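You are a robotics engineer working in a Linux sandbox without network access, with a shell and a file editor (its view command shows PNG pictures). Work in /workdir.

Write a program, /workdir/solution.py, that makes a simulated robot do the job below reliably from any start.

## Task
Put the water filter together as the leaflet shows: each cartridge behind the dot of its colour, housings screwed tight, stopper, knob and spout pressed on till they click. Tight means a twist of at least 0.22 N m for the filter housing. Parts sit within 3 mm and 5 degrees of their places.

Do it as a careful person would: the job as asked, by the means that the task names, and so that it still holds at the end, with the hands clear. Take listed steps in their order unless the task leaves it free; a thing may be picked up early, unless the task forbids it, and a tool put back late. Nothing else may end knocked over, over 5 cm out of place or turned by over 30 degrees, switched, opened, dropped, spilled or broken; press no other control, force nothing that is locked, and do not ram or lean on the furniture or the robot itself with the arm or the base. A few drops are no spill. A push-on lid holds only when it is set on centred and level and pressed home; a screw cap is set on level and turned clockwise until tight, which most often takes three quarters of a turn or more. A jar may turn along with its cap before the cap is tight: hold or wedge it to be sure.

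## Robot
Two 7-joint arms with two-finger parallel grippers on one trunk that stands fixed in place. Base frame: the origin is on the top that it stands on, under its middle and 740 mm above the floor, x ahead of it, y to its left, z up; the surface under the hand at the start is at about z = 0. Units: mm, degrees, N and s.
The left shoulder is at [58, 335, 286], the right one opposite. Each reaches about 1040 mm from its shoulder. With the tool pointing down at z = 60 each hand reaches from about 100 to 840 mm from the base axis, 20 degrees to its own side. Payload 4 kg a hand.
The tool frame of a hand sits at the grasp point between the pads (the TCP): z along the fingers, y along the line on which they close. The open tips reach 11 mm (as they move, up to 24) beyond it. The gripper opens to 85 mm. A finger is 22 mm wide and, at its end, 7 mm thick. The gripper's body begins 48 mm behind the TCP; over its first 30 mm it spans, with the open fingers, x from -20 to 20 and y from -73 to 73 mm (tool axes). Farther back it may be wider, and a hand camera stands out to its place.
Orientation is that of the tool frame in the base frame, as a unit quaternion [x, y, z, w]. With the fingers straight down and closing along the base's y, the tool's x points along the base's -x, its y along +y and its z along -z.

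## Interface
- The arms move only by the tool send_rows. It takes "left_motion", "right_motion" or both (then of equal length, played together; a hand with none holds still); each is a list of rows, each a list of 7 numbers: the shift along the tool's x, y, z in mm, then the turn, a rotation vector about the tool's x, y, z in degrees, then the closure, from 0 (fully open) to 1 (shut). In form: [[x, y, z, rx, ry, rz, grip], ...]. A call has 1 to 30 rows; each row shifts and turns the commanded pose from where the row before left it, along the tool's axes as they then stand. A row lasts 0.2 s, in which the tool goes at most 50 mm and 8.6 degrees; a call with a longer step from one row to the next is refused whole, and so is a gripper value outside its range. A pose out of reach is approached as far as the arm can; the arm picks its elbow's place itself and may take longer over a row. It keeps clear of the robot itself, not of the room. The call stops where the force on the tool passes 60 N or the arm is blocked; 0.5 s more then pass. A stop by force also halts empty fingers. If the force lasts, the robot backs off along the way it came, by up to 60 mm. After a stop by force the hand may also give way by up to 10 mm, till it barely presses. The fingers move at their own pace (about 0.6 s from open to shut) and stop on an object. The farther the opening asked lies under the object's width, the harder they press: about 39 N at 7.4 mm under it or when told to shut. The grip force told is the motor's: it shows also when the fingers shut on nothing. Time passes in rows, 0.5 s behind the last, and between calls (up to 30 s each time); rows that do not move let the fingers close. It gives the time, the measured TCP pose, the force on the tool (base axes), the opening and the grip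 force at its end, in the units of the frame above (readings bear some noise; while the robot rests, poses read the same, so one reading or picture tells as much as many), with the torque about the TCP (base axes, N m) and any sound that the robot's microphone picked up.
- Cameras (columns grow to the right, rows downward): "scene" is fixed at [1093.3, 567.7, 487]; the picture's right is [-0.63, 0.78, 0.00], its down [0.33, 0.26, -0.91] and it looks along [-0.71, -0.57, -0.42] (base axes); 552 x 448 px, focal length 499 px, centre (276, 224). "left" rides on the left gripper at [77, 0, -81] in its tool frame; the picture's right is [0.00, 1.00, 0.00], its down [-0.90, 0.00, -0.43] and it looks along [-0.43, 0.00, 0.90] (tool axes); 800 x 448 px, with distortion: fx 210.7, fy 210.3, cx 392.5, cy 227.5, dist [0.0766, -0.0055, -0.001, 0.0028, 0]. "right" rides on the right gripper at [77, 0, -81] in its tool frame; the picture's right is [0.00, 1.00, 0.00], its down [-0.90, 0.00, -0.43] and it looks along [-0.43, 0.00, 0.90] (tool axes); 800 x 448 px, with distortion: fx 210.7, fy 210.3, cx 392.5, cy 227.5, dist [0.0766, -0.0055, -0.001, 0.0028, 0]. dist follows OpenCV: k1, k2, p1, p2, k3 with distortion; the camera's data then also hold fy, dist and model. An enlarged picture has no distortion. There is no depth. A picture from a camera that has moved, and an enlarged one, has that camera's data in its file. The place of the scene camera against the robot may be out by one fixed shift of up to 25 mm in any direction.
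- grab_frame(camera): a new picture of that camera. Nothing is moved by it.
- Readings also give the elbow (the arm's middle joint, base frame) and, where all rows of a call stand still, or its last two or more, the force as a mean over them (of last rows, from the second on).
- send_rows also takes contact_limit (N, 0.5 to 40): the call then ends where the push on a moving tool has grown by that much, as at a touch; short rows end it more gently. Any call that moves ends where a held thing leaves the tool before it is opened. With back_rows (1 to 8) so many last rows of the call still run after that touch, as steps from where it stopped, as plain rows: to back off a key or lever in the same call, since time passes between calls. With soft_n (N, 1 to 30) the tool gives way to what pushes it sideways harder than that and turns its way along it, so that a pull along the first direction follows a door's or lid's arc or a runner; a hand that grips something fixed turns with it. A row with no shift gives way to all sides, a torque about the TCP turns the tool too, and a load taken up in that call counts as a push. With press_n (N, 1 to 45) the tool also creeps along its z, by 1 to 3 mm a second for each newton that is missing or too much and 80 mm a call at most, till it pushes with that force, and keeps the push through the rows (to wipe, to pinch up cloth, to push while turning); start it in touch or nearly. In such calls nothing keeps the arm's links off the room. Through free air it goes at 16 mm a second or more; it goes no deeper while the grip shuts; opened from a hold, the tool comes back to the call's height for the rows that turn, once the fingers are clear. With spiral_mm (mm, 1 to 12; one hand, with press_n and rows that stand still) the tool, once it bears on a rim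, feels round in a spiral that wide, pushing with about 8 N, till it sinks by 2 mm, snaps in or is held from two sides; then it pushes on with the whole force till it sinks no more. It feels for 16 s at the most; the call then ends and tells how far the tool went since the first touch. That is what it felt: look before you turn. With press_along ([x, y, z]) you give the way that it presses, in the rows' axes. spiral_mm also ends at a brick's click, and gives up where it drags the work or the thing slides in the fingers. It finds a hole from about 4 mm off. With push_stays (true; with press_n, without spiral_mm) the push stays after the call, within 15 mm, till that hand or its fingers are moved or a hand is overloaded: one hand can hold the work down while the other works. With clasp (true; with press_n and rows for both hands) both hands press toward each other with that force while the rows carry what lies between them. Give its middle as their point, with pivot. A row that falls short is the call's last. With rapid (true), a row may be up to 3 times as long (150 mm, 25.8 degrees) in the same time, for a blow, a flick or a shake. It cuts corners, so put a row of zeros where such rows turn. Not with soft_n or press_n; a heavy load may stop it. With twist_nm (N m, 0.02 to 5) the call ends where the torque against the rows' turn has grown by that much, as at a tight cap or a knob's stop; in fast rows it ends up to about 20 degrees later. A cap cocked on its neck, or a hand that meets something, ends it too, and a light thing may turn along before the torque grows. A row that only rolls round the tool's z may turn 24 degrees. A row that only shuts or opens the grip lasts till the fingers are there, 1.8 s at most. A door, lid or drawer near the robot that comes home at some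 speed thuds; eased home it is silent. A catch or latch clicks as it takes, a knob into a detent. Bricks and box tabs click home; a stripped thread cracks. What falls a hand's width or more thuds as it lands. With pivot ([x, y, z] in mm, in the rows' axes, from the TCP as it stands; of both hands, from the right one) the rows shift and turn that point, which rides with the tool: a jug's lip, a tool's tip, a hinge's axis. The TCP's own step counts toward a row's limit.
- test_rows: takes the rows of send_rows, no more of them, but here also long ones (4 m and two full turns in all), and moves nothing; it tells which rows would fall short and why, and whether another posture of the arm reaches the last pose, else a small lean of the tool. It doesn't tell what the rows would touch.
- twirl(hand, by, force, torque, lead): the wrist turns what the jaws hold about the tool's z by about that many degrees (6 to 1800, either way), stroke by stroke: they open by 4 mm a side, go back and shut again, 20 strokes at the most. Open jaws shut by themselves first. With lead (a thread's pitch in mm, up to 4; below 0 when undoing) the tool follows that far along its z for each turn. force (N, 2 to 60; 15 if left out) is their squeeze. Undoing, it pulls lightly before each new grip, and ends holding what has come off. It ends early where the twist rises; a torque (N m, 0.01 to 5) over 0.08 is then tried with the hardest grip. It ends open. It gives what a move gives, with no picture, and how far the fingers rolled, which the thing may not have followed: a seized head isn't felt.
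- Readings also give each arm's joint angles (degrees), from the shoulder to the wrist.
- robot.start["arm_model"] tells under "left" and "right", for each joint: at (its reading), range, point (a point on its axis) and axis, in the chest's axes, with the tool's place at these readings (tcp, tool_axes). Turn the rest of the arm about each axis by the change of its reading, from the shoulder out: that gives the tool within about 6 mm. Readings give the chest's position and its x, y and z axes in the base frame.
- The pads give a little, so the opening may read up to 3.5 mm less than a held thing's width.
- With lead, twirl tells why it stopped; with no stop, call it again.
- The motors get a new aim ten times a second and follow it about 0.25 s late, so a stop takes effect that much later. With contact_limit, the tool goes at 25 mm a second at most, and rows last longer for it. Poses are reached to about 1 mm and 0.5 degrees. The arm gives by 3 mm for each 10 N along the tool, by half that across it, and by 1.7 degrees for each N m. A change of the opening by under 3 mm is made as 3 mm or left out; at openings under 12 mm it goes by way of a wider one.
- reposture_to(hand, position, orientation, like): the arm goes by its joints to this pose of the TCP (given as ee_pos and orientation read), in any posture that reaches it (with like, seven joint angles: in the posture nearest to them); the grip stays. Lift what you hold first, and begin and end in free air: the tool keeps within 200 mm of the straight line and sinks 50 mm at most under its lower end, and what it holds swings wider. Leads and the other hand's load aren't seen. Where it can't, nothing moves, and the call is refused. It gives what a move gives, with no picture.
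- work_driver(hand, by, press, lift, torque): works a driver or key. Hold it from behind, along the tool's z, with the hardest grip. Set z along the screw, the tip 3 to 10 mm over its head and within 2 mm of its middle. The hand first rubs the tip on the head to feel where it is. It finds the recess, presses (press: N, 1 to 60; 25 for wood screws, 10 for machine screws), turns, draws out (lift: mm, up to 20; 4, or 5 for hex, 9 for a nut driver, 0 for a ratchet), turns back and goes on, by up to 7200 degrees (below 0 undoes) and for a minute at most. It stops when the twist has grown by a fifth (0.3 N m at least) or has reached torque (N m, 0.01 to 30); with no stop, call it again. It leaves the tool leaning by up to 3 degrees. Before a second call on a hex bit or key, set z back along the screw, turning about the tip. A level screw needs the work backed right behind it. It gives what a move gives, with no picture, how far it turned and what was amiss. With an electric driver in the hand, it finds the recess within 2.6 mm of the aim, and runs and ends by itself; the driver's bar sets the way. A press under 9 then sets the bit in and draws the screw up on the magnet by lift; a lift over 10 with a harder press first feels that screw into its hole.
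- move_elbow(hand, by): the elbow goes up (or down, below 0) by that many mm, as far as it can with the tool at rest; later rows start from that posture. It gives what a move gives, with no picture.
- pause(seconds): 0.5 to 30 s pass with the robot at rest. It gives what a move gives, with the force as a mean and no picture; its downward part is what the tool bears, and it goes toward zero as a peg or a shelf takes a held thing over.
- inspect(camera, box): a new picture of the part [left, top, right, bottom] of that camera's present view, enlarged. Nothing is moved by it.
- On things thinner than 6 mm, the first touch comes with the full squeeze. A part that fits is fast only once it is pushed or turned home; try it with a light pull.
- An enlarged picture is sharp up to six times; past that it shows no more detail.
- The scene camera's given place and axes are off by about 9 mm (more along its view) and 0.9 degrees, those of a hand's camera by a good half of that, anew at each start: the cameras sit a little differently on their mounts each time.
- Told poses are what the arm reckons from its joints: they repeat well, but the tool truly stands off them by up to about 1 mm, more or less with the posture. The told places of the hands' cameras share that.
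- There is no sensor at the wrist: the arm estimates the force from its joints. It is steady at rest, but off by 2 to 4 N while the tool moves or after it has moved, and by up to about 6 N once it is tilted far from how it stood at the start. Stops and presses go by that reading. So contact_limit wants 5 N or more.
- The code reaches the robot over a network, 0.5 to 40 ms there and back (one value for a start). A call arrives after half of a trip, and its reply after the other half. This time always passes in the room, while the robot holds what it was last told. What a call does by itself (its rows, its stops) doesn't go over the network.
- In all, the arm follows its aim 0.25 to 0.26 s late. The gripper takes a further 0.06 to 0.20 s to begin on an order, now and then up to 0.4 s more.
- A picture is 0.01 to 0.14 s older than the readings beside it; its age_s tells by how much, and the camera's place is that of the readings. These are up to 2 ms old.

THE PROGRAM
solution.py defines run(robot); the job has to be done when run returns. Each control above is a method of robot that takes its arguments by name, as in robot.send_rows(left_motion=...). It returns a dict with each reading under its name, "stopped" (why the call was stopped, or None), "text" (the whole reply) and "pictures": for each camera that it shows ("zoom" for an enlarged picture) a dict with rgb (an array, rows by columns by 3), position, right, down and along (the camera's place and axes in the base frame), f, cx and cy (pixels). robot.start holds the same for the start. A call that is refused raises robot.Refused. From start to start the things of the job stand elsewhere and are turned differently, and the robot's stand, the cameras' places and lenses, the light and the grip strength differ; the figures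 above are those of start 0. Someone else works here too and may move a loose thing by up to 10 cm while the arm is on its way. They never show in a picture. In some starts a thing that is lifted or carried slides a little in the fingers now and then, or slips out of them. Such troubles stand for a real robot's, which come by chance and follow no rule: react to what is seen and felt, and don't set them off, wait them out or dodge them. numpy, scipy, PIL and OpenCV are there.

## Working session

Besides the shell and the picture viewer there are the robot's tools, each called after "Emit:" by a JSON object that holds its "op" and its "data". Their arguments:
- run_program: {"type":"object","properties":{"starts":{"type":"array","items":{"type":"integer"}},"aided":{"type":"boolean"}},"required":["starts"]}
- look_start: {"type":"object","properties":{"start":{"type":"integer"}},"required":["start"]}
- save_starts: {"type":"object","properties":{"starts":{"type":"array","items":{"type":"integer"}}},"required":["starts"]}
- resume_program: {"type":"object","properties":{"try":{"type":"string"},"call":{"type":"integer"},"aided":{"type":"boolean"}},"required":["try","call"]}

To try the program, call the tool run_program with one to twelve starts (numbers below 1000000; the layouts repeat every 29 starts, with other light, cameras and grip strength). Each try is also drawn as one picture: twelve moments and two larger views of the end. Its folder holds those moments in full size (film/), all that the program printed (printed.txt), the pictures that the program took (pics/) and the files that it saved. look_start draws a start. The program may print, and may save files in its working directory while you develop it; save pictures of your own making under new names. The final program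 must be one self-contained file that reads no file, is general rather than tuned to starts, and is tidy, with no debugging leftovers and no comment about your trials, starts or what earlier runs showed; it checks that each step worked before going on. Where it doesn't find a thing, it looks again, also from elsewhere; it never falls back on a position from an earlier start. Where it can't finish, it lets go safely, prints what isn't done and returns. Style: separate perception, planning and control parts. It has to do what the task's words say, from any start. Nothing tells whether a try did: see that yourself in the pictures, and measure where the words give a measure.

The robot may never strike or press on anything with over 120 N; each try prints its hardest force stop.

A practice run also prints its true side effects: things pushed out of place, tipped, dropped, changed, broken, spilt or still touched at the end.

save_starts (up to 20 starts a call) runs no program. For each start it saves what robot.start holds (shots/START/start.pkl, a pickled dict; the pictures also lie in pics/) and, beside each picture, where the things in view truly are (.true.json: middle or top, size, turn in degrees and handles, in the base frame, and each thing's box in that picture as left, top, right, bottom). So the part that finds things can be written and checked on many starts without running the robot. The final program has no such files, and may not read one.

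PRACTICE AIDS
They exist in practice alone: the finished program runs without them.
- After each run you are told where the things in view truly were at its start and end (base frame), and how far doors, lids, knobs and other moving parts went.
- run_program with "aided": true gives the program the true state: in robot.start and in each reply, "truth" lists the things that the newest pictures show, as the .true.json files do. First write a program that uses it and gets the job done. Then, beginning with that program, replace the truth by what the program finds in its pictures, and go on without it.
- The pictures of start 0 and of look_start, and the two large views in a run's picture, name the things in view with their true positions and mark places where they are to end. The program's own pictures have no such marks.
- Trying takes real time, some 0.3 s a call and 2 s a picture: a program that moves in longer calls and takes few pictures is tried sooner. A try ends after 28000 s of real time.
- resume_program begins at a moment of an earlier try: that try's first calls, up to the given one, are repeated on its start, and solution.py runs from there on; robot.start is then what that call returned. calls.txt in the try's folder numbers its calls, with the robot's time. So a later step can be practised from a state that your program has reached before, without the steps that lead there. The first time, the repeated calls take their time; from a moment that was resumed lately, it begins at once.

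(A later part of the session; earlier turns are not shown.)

```bash
cd /workdir && cat src/31_world.py src/32_grips.py
```

```text
# ======================================================================
# Planning: obstacles, postures and routes
# ======================================================================

FREE_AIR = 24.0


class Planner:
    """Finds clear postures and routes for one arm among solids, the other arm standing still."""

    def __init__(self, arms, joints, hand, solids):
        self.arm, self.now, self.solids = arms[hand], joints[hand], solids
        other = other_hand(hand)
        points, _, tcp, R = (v[0] for v in arms[other].forward(joints[other][None]))
        self.robot = [rod(arm.shoulder * [1, 1, 0], arm.shoulder + 55 * EZ, 56) for arm in arms.values()]
        self.stranger = [self.robot[HANDS.index(other)], rod(points[1], points[3], 66), rod(points[3], points[5], 62),
                         Solid(Pose(points[3]), (62, 62, 62)), Solid(Pose(points[5]), (55, 55, 55)),
                         Solid(Pose(tcp, R) @ Pose([28, 0, -140]), (80, 76, 166))]

    def hand_clearance(self, poses, spheres):
        """Room around the hand, and what it holds, at each tool pose."""
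        centres = np.stack([pose.apply(spheres[:, :3]) for pose in poses])
        return np.minimum(clearance(self.solids, centres, spheres[:, 3]),
                          clearance(self.robot + self.stranger, centres, spheres[:, 3]) - 12)

    def link_clearance(self, q):
        """Room around the arm's links, less what their rough shapes may be off by."""
        points, _, tcp, R = self.arm.forward(q)
        shoulder, elbow, wrist = points[:, 1], points[:, 3], points[:, 5]
        flange = tcp - 200 * R[..., 2]
        centres = np.stack([shoulder + s * (elbow - shoulder) for s in (0.3, 0.45, 0.6, 0.75, 0.88, 1)]
                           + [elbow + s * (wrist - elbow) for s in (0.2, 0.4, 0.6, 0.8, 1)]
                           + [wrist + s * (flange - wrist) for s in (0.5, 1)], 1)
        radii = np.array([52, 50, 50, 52, 58, 64, 56, 50, 46, 48, 56, 50, 46], float)
        least = clearance(self.solids + self.stranger, centres, radii)
        return np.minimum(least, clearance(self.robot, centres[:, 8:], radii[8:])) - 10

    def clearance(self, q, spheres):
        _, _, tcp, R = self.arm.forward(q)
        centres = tcp[:, None] + spheres[:, :3] @ R.transpose(0, 2, 1)
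        return np.minimum.reduce([self.link_clearance(q) + 12, clearance(self.solids, centres, spheres[:, 3]),
                                  clearance(self.robot + self.stranger, centres, spheres[:, 3]) - 12])

    def effort(self, q, since):
        """About the seconds it takes to go from one posture to others."""
        change = np.abs(q - since)
        return change[..., :6].max(-1) / 20 + change[..., 6] / 100

    def posture(self, poses, since=None, margin=6.0):
        """Best (cost, posture) at the first pose from which straight moves lead through the rest."""
        q = self.arm.postures(poses[0])
        if not len(q):
            return None
        since = self.now if since is None else since
        near, error = self.arm.settle(since[None], poses[0].p, poses[0].R, rounds=12)
        q = np.vstack([q, near[error < 1]])
        path, fine = q[:, None], np.ones(len(q), bool)
        for start, end in zip(poses, poses[1:]):
            more, keeps_up = self.arm.follow(path[:, -1], start, end)
            path, fine = np.concatenate([path, more], 1), fine & keeps_up
        limits = self.arm.margin(path).min(1)
        fine &= limits > margin
        if not fine.any():
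            return None
        path, limits = path[fine], limits[fine]
        room = self.link_clearance(path.reshape(-1, 7)).reshape(path.shape[:2]).min(1)
        elbow = self.arm.forward(path[:, 0])[0][:, 3, 2]
        cost = (self.effort(path[:, 0], since) + np.maximum(25 - limits, 0) / 3 + np.maximum(35 - room, 0) / 4
                + (710 - elbow) / 60 + np.maximum(15 - np.abs(path[..., 5]).min(1), 0) / 3)
        cost[room < 4] = np.inf
        best = cost.argmin()
        return (cost[best], path[best, 0]) if np.isfinite(cost[best]) else None

    def sweep(self, a, b):
        """Postures along a move by the joints, close enough to test for collisions."""
        change = np.abs(b - a)
        steps = int(max(change[:4].max() / 1.2, change[4:6].max() / 2.5, change[6] / 8)) + 2
        return np.linspace(a, b, steps)

    def waypoints(self, ends):
        """Postures that tend to lie on the way between two: lifted, drawn back, or folded high over the shoulder."""
        nodes = []
        for q in ends:
            pose = self.arm.pose(q)
            outward = unit(pose.p * [1, 1, 0])
            nodes += [q, np.array([q[0], 0, 0, 80, 0, 100, q[6]]), np.array([q[0], 5, 0, 15, 0, 90, q[6]])]
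            for shift in (EZ * 50, EZ * 120, EZ * 220, -pose.z * 70, (outward + EZ) * 90):
                path, keeps_up = self.arm.follow(q[None], pose, pose.shifted(shift))
                nodes += list(path[keeps_up, -1])
        return np.array([[*q[:6], roll] for q in nodes for roll in ends[:, 6]])

    def route(self, goal, spheres, start=None):
        """Postures that lead to the goal by clear joint moves, or None."""
        ends = np.array([self.now if start is None else start, goal])
        least = self.clearance(ends, spheres).min() - 2
        for need in sorted({min(22.0, least), min(11.0, least)}, reverse=True):
            chance, nodes, blocked, passed = np.random.default_rng(0), ends, set(), set()
            for spread in (0, 15, 40, None):
                path = self.search(nodes, spheres, need, blocked, passed)
                if path or spread is None:
                    break
                fresh = chance.normal(chance.choice(nodes, 50), spread) if spread else self.waypoints(ends)
                nodes = np.vstack([nodes, fresh[(self.arm.margin(fresh) > 4) & (self.clearance(fresh, spheres) >= need)]])
            if path:
                return path
        return None

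    def search(self, nodes, spheres, need, blocked, passed):
        """Shortest way from node 0 to node 1; a move is tested only once it lies on such a way."""
        cost = self.effort(nodes[:, None], nodes) + 0.8
        for edge in blocked:
            cost[edge] = cost[edge[::-1]] = np.inf
        for _ in range(80):
            _, before = dijkstra(cost, indices=0, return_predecessors=True)
            if before[1] < 0:
                return None
            way = [1]
            while way[0] != 0:
                way.insert(0, before[way[0]])
            for edge in zip(way, way[1:]):
                if edge not in passed:
                    sweep = self.sweep(*nodes[list(edge)])
                    if any(self.clearance(part, spheres).min() < need for part in (sweep[::6], sweep)):
                        blocked.add(edge)
                        cost[edge] = cost[edge[::-1]] = np.inf
                        break
                    passed.add(edge)
            else:
                return list(nodes[way[1:]])
        return None

    def way_out(self, tool, spheres, directions, least):
        """A straight move into free air, as (shift, least room on the way), or None."""
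        steps, least = np.r_[0, 7, 14, 21, np.arange(30, 261, 10)], max(least, 1)
        for direction in directions:
            room = self.hand_clearance([tool.shifted(direction * step) for step in steps], spheres)
            free = np.flatnonzero((room > np.clip(room.max() - 3, FREE_AIR / 2, FREE_AIR)) & (steps >= least))
            if len(free) and room[1:free[0] + 1].min() > min(room[0], 1.5) - 0.5:
                return direction * steps[free[0]], room[1:free[0] + 1].min()
        return None

    def best_view(self, tools):
        """The tool pose in free air that is easiest to take, as (posture, pose), or None."""
        room = self.hand_clearance(tools, hand_spheres(FULL_OPENING))
        options = [(self.posture([tool]), tool) for tool, clear in zip(tools, room > FREE_AIR) if clear]
        options = [(found[0] + angle_between(tool.z, -EZ) / 10, found[1], tool) for found, tool in options if found]
        return min(options, key=lambda option: option[0])[1:] if options else None

    def parking(self):
        """A posture that holds the hand high over its own shoulder, out of the other arm's way."""
        q = np.array([[swing, -25, 0, 50, 0, 105, roll] for swing in (0, 10, -10)
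                      for roll in (self.now[6].clip(-150, 150), 0, 90, -90, 150)], float)
        return q[self.clearance(q, hand_spheres(FULL_OPENING)).clip(max=20).argmax()]


# ======================================================================
# Planning: grips, picks and placements
# ======================================================================

@dataclass(eq=False)
class Grip:
    """A way to hold a part: the tool's pose in the part's frame, the part's width there and the opening around it."""
    pose: Pose
    width: float
    opening: float
    cost: float

    @property
    def upright(self):
        return self.pose.z[2] < -0.999


def grips(height, width, depth, pitches=(0,), yaws=(0,), cost=0.0, aside=0.0):
    """Grips about a point on a part's axis, with the fingertips `depth` beyond it."""
    return [Grip(Pose(EZ * height, tool_down(yaw, pitch)) @ Pose([0, aside, depth - fingertip(width)]),
                 width, width + slack, cost + extra + abs(pitch) / 12 + (pitch < 0))
            for pitch, yaw, (slack, extra) in product(pitches, yaws, ((16, 0), (9, 6), (5.5, 25)))]


def arch_grips():
    """Grips across the bend of the spout's tube, for a spout that lies too close to something for any other."""
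    bends = [Pose([ARCH_RADIUS, 0, ARCH_HEIGHT], turn(EY, angle)) @ Pose(-ARCH_RADIUS * EX) for angle in (54, 90, 126)]
    return [replace(grip, pose=bend @ grip.pose) for bend in bends
            for grip in grips(0, 9.2, 3, (90,), (60, 75, 90, 105, 120, 240, 255, 270, 285, 300), cost=24)]


def usable(kind, options):
    """The grips, cheapest first, by which the open hand comes in without touching the part."""
    def room(grip):
        spheres = hand_spheres(grip.opening)
        centres = np.stack([grip.pose.backed(by).apply(spheres[:, :3]) for by in range(0, 80, 8)])
        return clearance(kind.solids, centres, spheres[:, 3]).min()

    return sorted((grip for grip in options if room(grip) > 2), key=lambda grip: grip.cost)


GRIPS = {kind: usable(kind, options) for kind, options in {
    KNOB: grips(13, 29, 7) + grips(13, 29, 3, (45, 60, -45, 75), cost=5) + grips(8, 29, 3, (135, -135), cost=9),
    STOPPER: grips(21, 17.5, 6) + grips(23, 17.5, 4, (60, 75, -60, 50), cost=5) + grips(17, 17.5, 4, (135, -135), cost=9),
    RING: [grip for aside in (25, -25) for grip in grips(2, 8, -0.6, aside=aside)],
    **{kind: grips(72, 35.5, 10, (0, 15, -15, 30, -30, 45, -45)) + grips(60, 35.5, 8, (45, 60, -45, -60, 75), cost=3)
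       for kind in CARTRIDGES.values()},
    HOUSING: grips(117, 33, 6) + grips(119, 33, 4, (15, -15, 30, -30), cost=14)
    + grips(82, 52.6, 13, (60, 50, -50, -60, 75, 40, -40, 90), cost=5)
    + grips(55, 52.6, 13, (60, -50, -60, 75, 90), cost=9) + grips(40, 52.6, 13, (130, -130), cost=12),
    SPOUT: grips(88, 10, 10) + grips(88, 10, 10, yaws=(180,), cost=8)
    + grips(32, 21, 4, (60, 75, -60, 50), range(0, 360, 15), cost=5)
    + grips(62, 9.2, 5, (60, 75, 90), range(0, 360, 15), cost=16) + arch_grips(),
}.items()}


@dataclass
class Pick:
    """From `posture` the hand comes in against `approach` to the part at `source` and leaves by `lift`."""
    cost: float
    grip: Grip
    source: Pose
    posture: np.ndarray
    approach: np.ndarray
    lift: np.ndarray

    def lifted(self, arm):
        """The posture in which the pick ends."""
        tool = self.source @ self.grip.pose
        return arm.follow(self.posture[None], tool.shifted(self.approach), tool.shifted(self.lift))[0][0, -1]


@dataclass
class Placement:
    """From `posture` the hand comes down against `hover` till the part is at `target` and leaves by `retreat`."""
    cost: float
    target: Pose
    posture: np.ndarray
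    hover: np.ndarray
    retreat: np.ndarray


def spins(pose):
    """A pose turned about its own z all the way round, beginning with its x in an upright plane."""
    up = pose.R[2]
    first = heading(up) if abs(up[2]) < 0.9 else 0.0
    return [pose @ flat_pose(0, 0, first + yaw) for yaw in range(0, 360, 15)]


def lookalikes(kind, pose):
    """All poses in which a part fills the same room."""
    poses = [pose] + [pose @ Pose(2 * kind.middle, turn(EX, 180))] * kind.reversible
    return [spun for pose in poses for spun in spins(pose)] if kind.round else poses


def laid_flat(kind):
    """The poses in which a part that is held from above can be laid on the table."""
    rests = fallen(kind)
    return [pose for rest in rests if abs(rest.z[2] - rests[0].z[2]) < 0.01 for pose in lookalikes(kind, rest)[::12]]


def laden(kind, held, width):
    """Spheres of the hand together with a part at a pose in the tool frame."""
    return np.vstack([hand_spheres(width), np.c_[held.apply(kind.skin), np.zeros(len(kind.skin))]])


LIFTS = unit(np.vstack([EZ, circle(0.4, 6) + EZ, circle(1.3, 8) + EZ, circle(4, 8) + EZ]))


def crowding(room):
    return 2.5 * max(0.0, 6.5 - room)


def fitting(planner, tools, openings):
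    """Which tool poses leave room for the hand at each of the openings."""
    return np.all([planner.hand_clearance(tools, hand_spheres(opening)) > 0.3 for opening in openings], 0)


def plan_pick(planner, thing, grip, lifting=True):
    """The easiest way to take a thing by a grip, or None; the planner must not know the thing."""
    sources = lookalikes(thing.kind, thing.pose)
    tools = [source @ grip.pose for source in sources]
    loaded, picks = laden(thing.kind, grip.pose.inv(), grip.width), []
    for source, tool, fits in zip(sources, tools, fitting(planner, tools, (grip.opening, grip.width))):
        if not fits or tool.z[2] > -0.5:
            continue
        way_in = planner.way_out(tool, hand_spheres(grip.opening), [-tool.z], 70)
        way_up = way_in and (planner.way_out(tool, loaded, LIFTS, 40) if lifting else (EZ, np.inf))
        found = way_up and planner.posture([tool.shifted(way_in[0]), tool, tool.shifted(way_up[0])])
        if found:
            cost = grip.cost + found[0] + crowding(way_in[1]) + angle_between(way_up[0], EZ) / 4
            picks.append(Pick(cost, grip, source, found[1], way_in[0], way_up[0]))
    return min(picks, key=lambda pick: pick.cost, default=None)


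def plan_placement(planner, neighbours, kind, grip, targets, since):
    """The easiest way to set a part held by a grip down at one of the targets, or None."""
    tools = [target @ grip.pose for target in targets]
    loaded, placements = laden(kind, grip.pose.inv(), grip.width), []
    for target, tool, fits in zip(targets, tools, fitting(planner, tools, (grip.width + 9, grip.width))):
        if not fits or clearance(neighbours, target.apply(kind.skin), 0.0) < -1:
            continue
        steps = np.arange(40, 261, 10)
        free = planner.hand_clearance([tool.raised(step) for step in steps], loaded) > FREE_AIR
        way_down = free.any() and planner.way_out(tool, hand_spheres(grip.width), [EZ], steps[free.argmax()])
        way_back = way_down and planner.way_out(tool, hand_spheres(grip.width + 9), [-tool.z], 70)
        found = way_back and planner.posture([tool.shifted(way_down[0]), tool, tool.shifted(way_back[0])], since)
        if found:
            cost = found[0] + crowding(min(way_down[1], way_back[1]))
            placements.append(Placement(cost, target, found[1], way_down[0], way_back[0]))
    return min(placements, key=lambda placement: placement.cost, default=None)


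def plan_transfer(planners, surcharge, neighbours, thing, options, goals):
    """The easiest (hand, pick, targets) that brings a thing to a goal, or None.

    `planners` holds a planner for each hand, and `surcharge` rates a hand with a grip. `goals` are lists of
    target poses, the best first; with None in their place the thing is only gripped where it is.
    """
    def work_out(hand, grip):
        """Yields (cost, None) before each slow step, so that the most promising way is always pursued first."""
        planner, extra = planners[hand], surcharge(hand, grip)
        yield extra + grip.cost + 6, None
        pick = plan_pick(planner, thing, grip, goals is not None)
        if not pick:
            return
        for rank, targets in enumerate([None] if goals is None else goals):
            cost = extra + pick.cost + 3 * rank
            yield cost + 3, None
            placement = targets and plan_placement(planner, neighbours, thing.kind, grip, targets, pick.posture)
            if targets and not placement:
                continue
            cost += placement.cost if placement else 3
            yield cost, None
            if not planner.route(pick.posture, hand_spheres(grip.opening)):
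                return
            if not placement or planner.route(placement.posture, laden(thing.kind, grip.pose.inv(), grip.width),
                                              pick.lifted(planner.arm)):
                yield cost, (hand, pick, targets)

    ways = heapq.merge(*(work_out(hand, grip) for grip, hand in product(options, planners)), key=lambda way: way[0])
    return next((plan for _, plan in ways if plan), None)


def spare_spots(scene, thing, near):
    """A few bare places on the table, with room around them, where a thing can wait; those near a point first."""
    points = scene.base.apply([[x, y, 0] for x in range(-440, 441, 30) for y in range(-290, 91, 30)])
    room = clearance(scene.solids(thing)[1:], (points[:, None] + EZ * np.array([[10], [60], [110]])), 0.0, 140.0)
    spots = []
    for i in np.argsort(np.linalg.norm(points - near, axis=1) - 3 * room):
        if (len(spots) < 5 and room[i] > 62 and all(np.linalg.norm(points[i] - spot) > 85 for spot in spots)
                and scene.is_bare(points[i], 45)):
            spots.append(points[i])
    return spots


@dataclass(eq=False)
class Seat:
    """A place on the base, with the part that is mounted there once it is."""
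    name: str
    kind: Kind
    foot: Pose
    part: Thing = None
    attempts: int = 0

    def __post_init__(self):
        self.mouth, self.loose, self.home = (self.foot.raised(level) for level in LEVELS[self.kind])

    def holds(self, thing):
        """Whether a thing is on this seat, fastened or not."""
        offset = self.home.local(thing.middle) - thing.kind.middle
        return np.hypot(*offset[:2]) < 4 and abs(offset[2]) < 9 and abs(thing.pose.z[2]) > 0.99


def leaflet_steps(base, dots):
    """The seats in the leaflet's order; those of one step may be filled in any order."""
    def seat(name, kind, place):
        return Seat(name, kind, base @ Pose([*place, 0]))

    bosses = list(zip(dots, BOSSES))
    return [[seat("knob", KNOB, TAP_STEM), seat("stopper", STOPPER, DRAIN_HOLE)],
            [seat(f"ring behind the {dot} dot", RING, boss) for dot, boss in bosses],
            [seat(f"{dot} cartridge", CARTRIDGES[dot], boss) for dot, boss in bosses],
            [seat(f"housing behind the {dot} dot", HOUSING, boss) for dot, boss in bosses],
            [seat("spout", SPOUT, SPOUT_HOLE)]]
```

```bash
cd /workdir && cat src/40_control.py src/41_looking.py
```

```text
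# ======================================================================
# Control: the robot's arms, grippers and cameras
# ======================================================================

class Trouble(Exception):
    """A step did not go as planned."""


class Rig:
    """Thin layer over the robot's calls that keeps its latest readings."""

    def __init__(self, robot):
        self.robot, self.state, self.clicks = robot, robot.start, 0
        chest = Pose(self.state["chest position"], np.array(self.state["chest axes"]).T)
        self.arms = {hand: Arm(self.state["arm_model"][hand], chest) for hand in HANDS}
        self.closure = {hand: 0.0 for hand in HANDS}
        self.calibrations = {hand: Calibration(self.arms[hand]) for hand in HANDS}
        shots = {hand: self.shot(hand, self.state["pictures"][hand]) for hand in HANDS}
        self.lenses = {hand: self.calibrations[hand].view(shots[hand]) for hand in HANDS}
        self.mounts = {hand: shots[hand].tool.inv() @ shots[hand].camera for hand in HANDS}

    def call(self, name, **arguments):
        """Makes a call that moves; tells why it stopped, if it did."""
        try:
            self.state = getattr(self.robot, name)(**arguments)
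        except self.robot.Refused as refusal:
            raise Trouble(f"the robot refused {name}: {refusal}") from refusal
        self.clicks += any(sound in str(self.state.get("heard")) for sound in ("snap", "click"))
        return self.state["stopped"]

    def told_pose(self, hand):
        return Pose(self.state[hand + "_ee_pos"], Rotation.from_quat(self.state[hand + "_orientation"]).as_matrix())

    def pose(self, hand):
        return self.calibrations[hand].correction(self.joints()[hand]) @ self.told_pose(hand)

    def joints(self):
        return {hand: np.array(self.state[hand + "_joint angles"], float) for hand in HANDS}

    def width(self, hand):
        return float(np.clip(self.state[hand + "_gripper_width"], 0, FULL_OPENING))

    def rows(self, hand, steps, **options):
        """Plays steps of six numbers in the tool frame, keeping the grip."""
        rows = [[*map(float, step), self.closure[hand]] for step in steps]
        for first in range(0, len(rows), 30):
            if self.call("send_rows", **{hand + "_motion": rows[first:first + 30]}, **options):
                return self.state["stopped"]
        return None

    def line(self, hand, target, stride=30.0, **options):
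        """Straight move of the tool, at most `stride` mm a row."""
        start = self.pose(hand)
        distance, angle = start.gap(target)
        count = int(max(1, np.ceil(distance / stride), np.ceil(angle / 6)))
        poses = [start.toward(target, i / count) for i in range(count + 1)]
        steps = [a.inv() @ b for a, b in zip(poses, poses[1:])]
        return self.rows(hand, [[*step.p, *rotvec(step.R)] for step in steps], **options)

    def roll(self, hand, degrees):
        count = int(np.ceil(abs(degrees) / 20))
        return self.rows(hand, [[0, 0, 0, 0, 0, degrees / count]] * count) if count else None

    def rest(self, hand, count=1, **options):
        return self.rows(hand, [np.zeros(6)] * count, **options)

    def push(self, hand, force, **options):
        """Presses straight down with a force."""
        return self.rest(hand, 3, press_n=force, press_along=(-self.pose(hand).R[2]).tolist(), **options)

    def set_opening(self, hand, opening):
        self.closure[hand] = float(np.clip(1 - opening / FULL_OPENING, 0, 1))
        return self.rest(hand)

    def twirl(self, hand, **arguments):
        stopped = self.call("twirl", hand=hand, **arguments)
        self.closure[hand] = 1 - self.width(hand) / FULL_OPENING
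        return stopped

    def swing(self, hand, goal):
        """Move by the joints to a posture, in pieces that the robot plays without detours."""
        arm, now = self.arms[hand], self.joints()[hand]
        path = arm.forward(np.linspace(now, goal, 11))[2]
        bows = np.linalg.norm(path - np.linspace(path[0], path[-1], 11), axis=1).max()
        if bows < 120 and path[:, 2].min() > path[[0, -1], 2].min() - 30:
            pose = arm.pose(goal)
            try:
                return self.call("reposture_to", hand=hand, position=pose.p.tolist(),
                                 orientation=Rotation.from_matrix(pose.R).as_quat().tolist(), like=goal.tolist())
            except Trouble:
                if np.abs(goal - now).max() < 12:
                    raise
        return self.swing(hand, (now + goal) / 2) or self.swing(hand, goal)

    def camera(self, hand, tool):
        return tool @ self.mounts[hand] @ self.calibrations[hand].offset

    def shot(self, hand, picture):
        return Shot(picture, hand, self.told_pose(hand), self.joints()[hand], self.width(hand))

    def wide_shot(self, hand):
        return self.shot(hand, self.robot.grab_frame(camera=hand)["pictures"][hand])

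    def close_shot(self, hand, points, margin):
        """Enlarged picture that holds the points and a margin about them."""
        lens, around = self.lenses[hand], points[:, None] + margin * np.vstack([np.eye(3), -np.eye(3)])
        pixels = lens.project(around.reshape(-1, 3), self.camera(hand, self.pose(hand)))
        low, high = np.maximum(pixels.min(0), 0), np.minimum(pixels.max(0), lens.size)
        if (high - low).min() < 12:
            return self.wide_shot(hand)
        box = [int(v) for v in (*low, *high)]
        return self.shot(hand, self.robot.inspect(camera=hand, box=box)["pictures"]["zoom"])

    def wide_view(self, hand):
        return self.calibrations[hand].view(self.wide_shot(hand))

    def close_view(self, hand, points, margin=12.0):
        return self.calibrations[hand].view(self.close_shot(hand, points, margin))


# ======================================================================
# Control: moving about and looking
# ======================================================================

class Scout:
    """Moves one arm at a time through free air, the other parked, and keeps the scene up to date."""

    def __init__(self, robot):
        self.rig, self.scene, self.hand, self.unseen = Rig(robot), None, None, []

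    @property
    def tool(self):
        return self.rig.pose(self.hand)

    def planner(self, hand=None, without=None):
        """A planner for a hand, with the other one where it will be while this one works."""
        hand, joints, solids = hand or self.hand, self.rig.joints(), self.scene.solids(without) + self.unseen
        if hand != self.hand:
            joints[self.hand] = Planner(self.rig.arms, joints, self.hand, solids).parking()
        return Planner(self.rig.arms, joints, hand, solids)

    def travel(self, posture, spheres=None, without=None):
        spheres = hand_spheres(self.rig.width(self.hand)) if spheres is None else spheres
        for _ in range(4):
            route = self.planner(without=without).route(posture, spheres)
            if route is None:
                break
            for waypoint in route:
                stopped = self.rig.swing(self.hand, waypoint)
                if stopped:
                    raise Trouble(stopped)
                if waypoint is not route[-1] and np.abs(self.rig.joints()[self.hand] - waypoint).max() > 8:
                    break
            else:
                return
        raise Trouble(f"no clear way for the {self.hand} arm")

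    def park(self):
        self.travel(self.planner().parking())

    def use(self, hand):
        if hand != self.hand:
            self.park()
            self.hand = hand

    def viewpoints(self, hand, point, distance, used_yaws=(), apart=120, pitches=(0, 20, -15)):
        """Tool poses from which a hand's camera looks at a point, turned well away from some yaws."""
        focus = self.rig.mounts[hand].apply(EZ * distance)
        turns = [tool_down(yaw, pitch) for yaw in range(0, 360, 20) for pitch in pitches
                 if all(abs((yaw - used + 180) % 360 - 180) >= apart for used in used_yaws)]
        tools = [Pose(point - R @ focus, R) for R in turns]
        return [tool for tool in tools if tool.p[2] > 170]

    def go_look(self, tools):
        """Takes the hand, opened, to the easiest of some poses; tells whether it got there."""
        found = tools and self.planner().best_view(tools)
        if not found:
            return False
        try:
            self.travel(found[0], hand_spheres(FULL_OPENING))
        except Trouble as trouble:
            print("Could not look from there:", trouble)
            return False
        self.rig.set_opening(self.hand, FULL_OPENING)
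        return True

    def look_at(self, point, distance, count):
        """Wide views of a point from `count` sides, by the other hand where the present one can't."""
        views, yaws = [], []
        for hand in (self.hand, other_hand(self.hand)):
            while len(views) < count:
                tools = self.viewpoints(hand, point, distance, yaws)
                if not tools or not self.planner(hand).best_view(tools):
                    break
                self.use(hand)
                if not self.go_look(tools):
                    break
                views.append(self.rig.wide_view(hand))
                yaws = [heading(-self.tool.R[:, 0])]
        return views

    def find_base(self):
        """Finds the base roughly, lifting the hands for a wider view if need be."""
        base = find_base(list(self.rig.lenses.values()))
        for _ in range(2):
            if base is None:
                for hand in HANDS:
                    self.rig.line(hand, self.rig.pose(hand).shifted([-30, 0, 70]), contact_limit=15)
                base = find_base([self.rig.wide_view(hand) for hand in HANDS])
        if base is None:
            raise Trouble("the filter's base is nowhere to be seen")
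        return base

    def look_about(self):
        """Takes close shots of the base's marks from all sides and wide shots of the table; returns both lists."""
        base, rig, hand, close, wide, yaws = self.scene.base, self.rig, self.hand, [], [], []
        marks = np.array([[*mark, DECK] for mark, _ in MARKS])
        rims = base.apply(marks[:, None] + circle(15, 4))

        def shows_marks(tool):
            return replace(rig.lenses[hand], pose=rig.camera(hand, tool)).sees(rims).all(1).sum() >= 4

        for x, distance, pitch in (0, 390, 0), (0, 390, 0), (-60, 280, 20), (60, 300, -15), (30, 270, 0), (-30, 320, 25):
            for apart in (120, 55, 25, 0):
                tools = self.viewpoints(hand, base.apply([x, -40, DECK]), distance, yaws, apart, [pitch])
                if self.go_look([tool for tool in tools if shows_marks(tool)]):
                    yaws.append(heading(-self.tool.R[:, 0]))
                    close.append(rig.close_shot(hand, base.apply(marks), 65))
                    wide += [rig.wide_shot(hand)] if distance > 350 else []
                    break
        for x in (-300, 300):
            if self.go_look(self.viewpoints(hand, base.apply([x, -60, 0]), 400)):
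                wide.append(rig.wide_shot(hand))
        return close, wide

    def calibrate(self):
        """Measures the base's pose and the errors of arms and cameras; returns wide views of the table."""
        rig, scene, close, wide = self.rig, self.scene, [], []
        for hand in HANDS:
            self.use(hand)
            for shots, more in zip((close, wide), self.look_about()):
                shots += more
        for search in (True, True, False):
            scene.base, rig.calibrations, seen = adjust(close, scene.base, rig.calibrations, search)
        if min(seen.values()) < 10:
            raise Trouble("the base's marks are not to be made out")
        for hand, calibration in rig.calibrations.items():
            calibration.gains = white_balance([calibration.view(shot) for shot in wide if shot.hand == hand], scene.base)
        return [rig.calibrations[shot.hand].view(shot) for shot in wide]

    def get_to_know(self):
        """Finds the base and all things; returns the colours of the dots."""
        scene = self.scene = Scene(self.find_base())
        self.unseen = [Solid(scene.base @ Pose([50, 250, 135]), (320, 170, 135)), Solid(Pose(EZ * 70), (2000, 2000, 70))]
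        self.hand = "right"
        views = self.calibrate()
        scene.survey(views)
        if not all(thing.pose for thing in scene.things):
            scene.survey(views + self.look_everywhere())
        self.unseen = [] if scene.of_kind(LEAFLET)[0].pose else self.unseen[:1]
        return read_dots(views, scene.base)

    def look_everywhere(self):
        return [view for x, y in ((-330, 0), (-200, -200), (0, 0), (120, -200), (330, -30))
                for view in self.look_at(self.scene.base.apply([x, y, 0]), 350, 1)]

    def seek(self, thing, near):
        """Looks for a thing that is not where it was, first about a point and then all over the table."""
        scene, thing.pose = self.scene, None
        views = self.look_at(near * [1, 1, 0], 340, 2)
        scene.review(views)
        if not (views and scene.find(thing.kind, views, scene.around(near, 179), 0.42)):
            views += self.look_everywhere()
            scene.review(views)
            if not scene.find(thing.kind, views, TABLE_AREA):
                raise Trouble(f"a {thing.kind.name} is nowhere to be seen")

    def study(self, thing, views=()):
        """Refits a resting thing in a new close picture, along with earlier ones; returns it, or None if it's gone."""
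        kind, hiders = thing.kind, self.scene.solids(thing)
        view = self.rig.close_view(self.hand, thing.pose.apply(kind.hull))
        pose, quality = fit_closely(kind, [view], thing.pose, *freedom(kind, thing.pose, 2.5), hiders)
        if quality < PRESENT:
            return None
        if views and np.linalg.norm(pose.apply(kind.middle) - thing.middle) < 4:
            pose, _ = fit_closely(kind, [*views, view], pose, *freedom(kind, pose, 2.0), hiders)
        thing.pose = pose
        return view

    def sits_home(self, thing, seat, view=None):
        """Whether a picture shows a thing at its final place on a seat."""
        kind = thing.kind
        view = view or self.rig.close_view(self.hand, seat.home.apply(kind.hull))
        pose, quality = fit_closely(kind, [view], seat.home, [0.6, 0.6, 3, 1, 1, 0 if kind.round else 3], np.eye(3),
                                    self.scene.solids(thing))
        distance, angle = seat.home.gap(pose)
        return quality > PRESENT and distance < 3.5 and angle < 4.5
```

```bash
cd /workdir && cat src/42_handling.py src/50_job.py
```

```text
# ======================================================================
# Control: picking, placing and fastening
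# ======================================================================

TOUCH = 8.0                             # N, ends a guarded move
PRESS_FORCES = (18, 24, 30, 37, 45)     # N, tried in turn till a part clicks
TIGHT = 0.45                            # N m, twice what a housing needs
THREAD_PITCH = 3.0


@dataclass
class Hold:
    """A thing in the hand: its pose in the tool frame, and where it was taken from."""
    thing: Thing
    grip: Grip
    pose: Pose
    source: Pose


class Fitter(Scout):
    """Handles the parts."""

    def __init__(self, robot):
        super().__init__(robot)
        self.hold, self.last_seen = None, {}

    def move(self, target, stride=30.0, **options):
        stopped = self.rig.line(self.hand, target, stride, **options)
        self.check_hold()
        if stopped and "contact_limit" not in options:
            raise Trouble(stopped)
        return stopped

    def lose(self, thing, point, why):
        thing.pose, self.last_seen[thing] = None, point
        raise Trouble(f"the {thing.kind.name} {why}")

    def check_hold(self):
        hold = self.hold
        if hold and self.rig.width(self.hand) < max(hold.grip.width - 8, 3):
            self.hold = None
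            self.lose(hold.thing, self.tool.p, "slipped out of the fingers")

    def back_off(self):
        """Takes the empty hand into free air."""
        tool, spheres = self.tool, hand_spheres(self.rig.width(self.hand))
        planner = self.planner()
        if planner.hand_clearance([tool], spheres)[0] < FREE_AIR:
            way = planner.way_out(tool, spheres, [-tool.z, EZ], 30)
            self.move(tool.shifted(way[0] if way else -70 * tool.z), 5, contact_limit=20)

    def reach_for(self, thing, pick):
        """Brings the open fingers about a thing, looking from afar and from near."""
        rig, hand, grip = self.rig, self.hand, pick.grip
        thing.pose = pick.source
        rig.set_opening(hand, grip.opening)
        self.travel(pick.posture)
        rig.rest(hand)
        if self.scene.review([rig.wide_view(hand)], thing):
            raise Trouble("something has been moved")
        views = [self.confirm(thing, [], 7)]
        aim = thing.pose @ grip.pose
        self.move(aim.shifted(pick.approach))
        for back in (24, 8, 0):
            if self.move(aim.backed(back), 4, contact_limit=TOUCH) and self.tool.gap(aim)[0] > 2.5:
                self.lose(thing, thing.middle, "was met by the fingers too early")
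        self.confirm(thing, views, 4)
        aim = thing.pose @ grip.pose
        if self.tool.gap(aim)[0] > 1.5:
            self.move(aim, 2, contact_limit=TOUCH)

    def confirm(self, thing, views, tolerance):
        """Takes a close look at a thing that is about to be gripped, and returns that view."""
        before = thing.middle
        view = self.study(thing, views)
        if view is None:
            self.lose(thing, before, "is not where it was")
        if np.linalg.norm(thing.middle - before) > tolerance:
            raise Trouble(f"the {thing.kind.name} is a little off where it was")
        return view

    def take(self, thing, pick):
        """Grips a thing; a ring is so thin that the fingertips first feel for what it lies on."""
        rig, hand, grip = self.rig, self.hand, pick.grip
        self.reach_for(thing, pick)
        if thing.kind is RING:
            if self.move((thing.pose @ grip.pose).raised(-6.5), 1, contact_limit=6):
                thing.pose = thing.pose.raised(self.tool.p[2] - fingertip(grip.opening) + 2 - thing.middle[2])
            self.move(self.tool.raised(0.9))
        rig.set_opening(hand, 0)
        rig.rest(hand)
        if abs(rig.width(hand) - grip.width + 0.5) > 3.5:
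            rig.set_opening(hand, grip.opening)
            self.lose(thing, thing.middle, "is not between the fingers as it should be")
        residual = (self.tool.inv() @ thing.pose @ grip.pose).p * [1, 0, 1]
        self.hold = Hold(thing, grip, grip.pose.inv().shifted(residual), thing.pose)

    def lift(self, pick):
        """Lifts the held thing clear; tells whether it came, which a part that is fast does not."""
        start = self.tool
        if self.move(start.shifted(unit(pick.lift) * 14), 1.5, contact_limit=TOUCH):
            self.move(start)
            return False
        self.move(start.shifted(pick.lift), 20)
        return True

    def study_hold(self, freely):
        """Measures how the held thing lies in the hand: whether it has slid down or, `freely`, in any way."""
        hold, tool, kind = self.hold, self.tool, self.hold.thing.kind
        prior, across = tool @ hold.pose, tool.R[:, 1]
        view = self.rig.close_view(self.hand, prior.apply(kind.hull), 16)
        axes = np.c_[unit(np.cross(across, prior.z)), across, prior.z]
        if kind is RING:
            spreads = [[1.0, 1.0, 0.15, 0.2, 0.2, 0], [2.0, 2.0, 1.0, 3.0, 5.0, 0]]
        else:
            spreads = [[0.12, 0.12, slide, 0.08, 0.08, 0.08] for slide in (1.5, 6)] + [[2.5, 0.3, 4, 0.4, 3, 0.5]]
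        best, least = prior, PRESENT
        for spread in spreads if freely else spreads[:-1]:
            pose, quality = fit_closely(kind, [view], prior, spread, axes)
            if quality > least:
                best, least = pose, quality + 0.05
        hold.pose = tool.inv() @ best

    def carry(self, targets):
        """Brings the held thing over the easiest of the targets."""
        hold, kind = self.hold, self.hold.thing.kind
        planner = self.planner(without=hold.thing)
        placement = plan_placement(planner, self.scene.thing_solids(hold.thing), kind, hold.grip, targets, planner.now)
        if placement is None:
            raise Trouble(f"no way to set the {kind.name} down there")
        try:
            self.travel(placement.posture, laden(kind, hold.pose, hold.grip.width), hold.thing)
        finally:
            self.check_hold()
        self.move((placement.target @ hold.pose.inv()).shifted(placement.hover))
        return placement

    def lower(self, placement, first_touch, tolerance):
        """Lowers the held thing till it bears on something, feeling for the opening if it stops on a rim.

        `first_touch` tells how far above its target it may first meet anything, `tolerance` how far it may stay.
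        """
        hold, kind, rig = self.hold, self.hold.thing.kind, self.rig
        for attempt in range(3):
            self.study_hold(freely=attempt > 0)
            aim = placement.target @ hold.pose.inv()

            def height():
                return self.tool.p[2] - aim.p[2]

            self.move(aim.shifted(placement.hover))
            stages = [first_touch + 20, first_touch + 6] + ([18, 8] if first_touch > 30 else [])
            for stage in stages + [0 if kind is RING else -5]:
                if self.move(aim.raised(min(stage, placement.hover[2])), 5 if stage > 0 else 2, contact_limit=TOUCH):
                    break
            if first_touch > 5 and 1.5 < height() < 20:
                rig.push(self.hand, 10, soft_n=3)
            if first_touch > 5 and tolerance < height() < 20:
                rig.push(self.hand, 10, spiral_mm=5)
            self.check_hold()
            if height() < tolerance:
                return
            self.move(self.tool.raised(placement.hover[2] - height()), 15)
        raise Trouble(f"the {kind.name} does not go down into its place")

    def let_go(self, pose, retreat):
        """Releases the held thing, which is at a pose, and draws back."""
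        hold, self.hold = self.hold, None
        hold.thing.pose = pose
        if self.rig.width(self.hand) < hold.grip.width + 6:
            self.rig.set_opening(self.hand, hold.grip.width + 9)
        start = self.tool
        self.move(start.shifted(unit(retreat) * 12), 4)
        self.move(start.shifted(retreat), 20)

    def set_down(self, targets):
        placement = self.carry(targets)
        self.lower(placement, 0, 8 if abs(placement.target.z[2]) > 0.9 else 30)
        self.let_go(placement.target, placement.retreat)

    def press_home(self):
        """Pushes down ever harder; tells whether something clicked."""
        before = self.rig.clicks
        for force in PRESS_FORCES:
            self.rig.push(self.hand, force, soft_n=3)
            if self.rig.clicks > before:
                return True
        return False

    def press_from_above(self, thing, seat):
        """Presses a loose part home with the shut fingertips; tells whether it clicked."""
        top = seat.loose.apply(EZ * (thing.kind.hull[:, 2].max() + fingertip(0)))
        planner = self.planner(without=thing)
        tools = [Pose(top, R) for R in [tool_down(yaw) for yaw in range(0, 360, 15)]]
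        options = [(planner.posture([tool.raised(50), tool]), tool) for tool, room
                   in zip(tools, planner.hand_clearance(tools, hand_spheres(0))) if room > 8]
        options = [(*found, tool) for found, tool in options if found]
        if not options:
            raise Trouble(f"no way to press on the {thing.kind.name}")
        _, posture, tool = min(options, key=lambda option: option[0])
        self.rig.set_opening(self.hand, 0)
        self.travel(posture)
        self.move(tool.raised(10), 20)
        before = self.rig.clicks
        self.move(tool.raised(-4), 2, contact_limit=TOUCH)
        clicked = self.rig.clicks > before or self.press_home()
        self.move(tool.raised(70), 15)
        self.rig.set_opening(self.hand, FULL_OPENING)
        return clicked

    def screw_tight(self):
        """Turns the held housing till the twist is high enough; tells whether it got there."""
        rig, hand = self.rig, self.hand
        for by in (1000, 400):
            stopped = rig.twirl(hand, by=by, force=40, torque=TIGHT, lead=THREAD_PITCH)
            if stopped:
                break
        roll = rig.joints()[hand][6]
        rig.roll(hand, (roll.clip(-140, 140) - roll) * rig.arms[hand].signs[6])
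        return "torque" in str(stopped)

    def put_away(self):
        """Sets whatever the hand holds down safely and takes the hand into free air."""
        if self.hold:
            hold, scene = self.hold, self.scene
            way = self.planner(without=hold.thing).way_out(
                self.tool, laden(hold.thing.kind, hold.pose, hold.grip.width), [EZ], 0)
            self.move(self.tool.shifted(way[0] if way else EZ * 100), 3, contact_limit=15)
            spots = [Pose(spot) @ resting(hold.thing.kind, hold.source.R) for spot in spare_spots(scene, hold.thing, self.tool.p)]
            for targets in [[hold.source]] + [[pose.turned(turn(EZ, yaw), pose.p) for yaw in range(0, 360, 30)]
                                              for pose in spots]:
                try:
                    if self.hold:
                        self.set_down(targets)
                except Trouble as trouble:
                    print("Could not put it there:", trouble)
        if self.hold:
            self.move(self.tool.raised(-self.tool.p[2]), 3, contact_limit=TOUCH)
            self.let_go(self.tool @ self.hold.pose, -70 * self.tool.z)
        self.back_off()


# ======================================================================
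# The job
# ======================================================================

ATTEMPTS = 10
ARM_CHANGE, SETBACK = 9.0, 12.0     # what a plan costs more with the other arm, and with a grip that has failed
FASTENED = (KNOB, STOPPER, HOUSING, SPOUT)


class Assembler(Fitter):
    """Fills the base's seats in the leaflet's order."""

    def __init__(self, robot):
        super().__init__(robot)
        self.steps, self.setbacks, self.trying = [], Counter(), None

    def plan(self, thing, options, goals):
        def surcharge(hand, grip):
            return ARM_CHANGE * (hand != self.hand) + SETBACK * self.setbacks[thing, hand, grip]

        planners = {hand: self.planner(hand, thing) for hand in (self.hand, other_hand(self.hand))}
        return plan_transfer(planners, surcharge, self.scene.thing_solids(thing), thing, options, goals)

    def plan_mounting(self, thing, seat):
        """A transfer to the seat; a housing is taken by its knob, the spout from above or else by its collar."""
        options = GRIPS[thing.kind]
        if thing.kind is SPOUT:
            by_collar = [grip for grip in options if grip.width > 15]
            return (self.plan(thing, [grip for grip in options if grip.upright], [[seat.loose]])
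                    or not seat.holds(thing) and self.plan(thing, by_collar, [[seat.loose], spins(seat.loose)]))
        return self.plan(thing, [grip for grip in options if grip.width < 40], [spins(seat.loose)])

    def plan_regrip(self, thing):
        """A transfer to a spare spot, from where a thing can be taken in a better way."""
        kind = thing.kind
        spots = spare_spots(self.scene, thing, thing.middle * [1, 1, 0])
        standing_there = [spins(Pose(spot)) for spot in spots if kind not in (STOPPER, SPOUT)]
        lying_there = [[Pose(spot) @ pose for pose in laid_flat(kind)] for spot in spots if kind is not RING]
        return (standing_there and self.plan(thing, GRIPS[kind], standing_there)
                or lying_there and self.plan(thing, GRIPS[kind], lying_there))

    def candidates(self, seat):
        """The loose things that can fill a seat, the handiest first."""
        things = [thing for thing in self.scene.of_kind(seat.kind) if not thing.mounted]
        for thing in things:
            if not thing.pose:
                self.seek(thing, self.last_seen.get(thing, self.scene.base.p))
        return sorted(things, key=lambda thing: np.linalg.norm(thing.middle - seat.home.apply(thing.kind.middle))
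                      + 1000 * (abs(thing.pose.z[2]) < 0.9))

    def advance(self, seat):
        """Takes a step toward filling a seat: tightens what is on it, brings a part, or lays one handier."""
        things = self.candidates(seat)
        if seat.kind is HOUSING and seat.holds(things[0]):
            return self.tighten(things[0], seat)
        for thing in things:
            plan = self.plan_mounting(thing, seat)
            if plan:
                return self.mount(thing, seat, *plan)
        for thing in things:
            plan = self.plan_regrip(thing)
            if plan:
                return self.regrip(thing, *plan)
        raise Trouble(f"no way to take the {seat.kind.name}")

    def seize(self, thing, hand, pick):
        self.trying = thing, hand, pick.grip
        self.use(hand)
        self.take(thing, pick)

    def regrip(self, thing, hand, pick, targets):
        self.seize(thing, hand, pick)
        if not self.lift(pick):
            self.let_go(thing.pose, pick.approach)
            raise Trouble(f"the {thing.kind.name} is caught on something")
        self.set_down(targets)

    def mount(self, thing, seat, hand, pick, targets):
        """Brings a thing to its seat and fastens it, unless that takes another grip."""
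        kind, seated = thing.kind, seat.holds(thing)
        self.seize(thing, hand, pick)
        if not self.lift(pick):
            self.let_go(thing.pose, pick.approach)
            if not seated:
                raise Trouble(f"the {kind.name} is caught on something")
            return self.approve(thing, seat, True)
        placement, clicks = self.carry(targets), self.rig.clicks
        self.lower(placement, seat.mouth.p[2] - seat.loose.p[2], 8 if kind is RING else 3.2)
        fast = self.rig.clicks > clicks
        if kind in (HOUSING, SPOUT) and not pick.grip.upright:
            return self.let_go(placement.target, placement.retreat)
        if kind is HOUSING:
            fast = self.screw_tight()
        elif kind is SPOUT:
            fast = fast or self.press_home()
        self.let_go(placement.target, placement.retreat)
        if kind in (KNOB, STOPPER):
            fast = fast or self.press_from_above(thing, seat)
        return self.approve(thing, seat, fast)

    def tighten(self, thing, seat):
        """Grips a housing that stands on its seat from above and screws it down."""
        plan = self.plan(thing, [grip for grip in GRIPS[HOUSING] if grip.upright], None)
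        if not plan:
            raise Trouble("no way to turn the housing")
        hand, pick, _ = plan
        self.seize(thing, hand, pick)
        fast = self.screw_tight()
        self.let_go(thing.pose, pick.approach)
        self.approve(thing, seat, fast)

    def approve(self, thing, seat, fast):
        """Counts a seat as filled if the part is seen in its place and, where it has to be, is fast."""
        if not self.sits_home(thing, seat):
            self.lose(thing, seat.home.p, "does not sit in its place")
        if not fast and thing.kind in FASTENED:
            raise Trouble(f"the {thing.kind.name} is not fast yet")
        thing.pose, thing.mounted, seat.part = seat.home, True, thing

    def audit(self):
        """Checks that the rings and cartridges, which are not fastened, still sit where no housing covers them."""
        seats = [seat for step in self.steps[1:3] for seat, cover in zip(step, self.steps[3])
                 if seat.part and not cover.part]
        if seats and self.go_look(self.viewpoints(self.hand, self.scene.base.apply([-25, 15, DECK]), 330)):
            for seat in seats:
                if not self.sits_home(seat.part, seat):
                    print(f"The {seat.name} has left its place.")
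                    self.last_seen[seat.part] = seat.home.p
                    seat.part.pose, seat.part.mounted, seat.part = None, False, None

    def open_seats(self):
        """The empty seats of the first step that has any."""
        return next(filter(None, ([seat for seat in step if not seat.part] for step in self.steps)), [])

    def next_seat(self):
        """An open seat on which a loose part waits, else the one that has been tried least."""
        def taken(seat):
            return any(thing.pose and seat.holds(thing) for thing in self.scene.of_kind(seat.kind))

        return min(self.open_seats(), key=lambda seat: seat.attempts - 3 * taken(seat))

    def assemble(self):
        dots = self.get_to_know()
        self.steps = leaflet_steps(self.scene.base, dots)
        self.fill_seats()

    def fill_seats(self):
        while self.open_seats():
            seat, self.trying = self.next_seat(), None
            if seat.attempts >= ATTEMPTS:
                raise Trouble(f"gave up on the {seat.name}")
            seat.attempts += 1
            try:
                self.advance(seat)
            except Trouble as trouble:
                print(f"{seat.name}: {trouble}")
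                self.setbacks[self.trying] += 1
                self.put_away()
            step = next(step for step in self.steps if seat in step)
            if all(other.part for other in step) and seat.kind not in (KNOB, STOPPER):
                self.audit()

    def leave(self):
        """Lets go of everything and takes the hands clear."""
        if self.hand:
            self.put_away()
            self.park()


def run(robot):
    assembler = Assembler(robot)
    for stage in (assembler.assemble, assembler.leave):
        try:
            stage()
        except Trouble as trouble:
            print("Stopped:", trouble)
    undone = [seat.name for step in assembler.steps for seat in step if not seat.part]
    if not assembler.steps:
        print("Not done: nothing is mounted.")
    else:
        print("Not done: " + ", ".join(undone) + "." if undone else "The filter is put together.")
```

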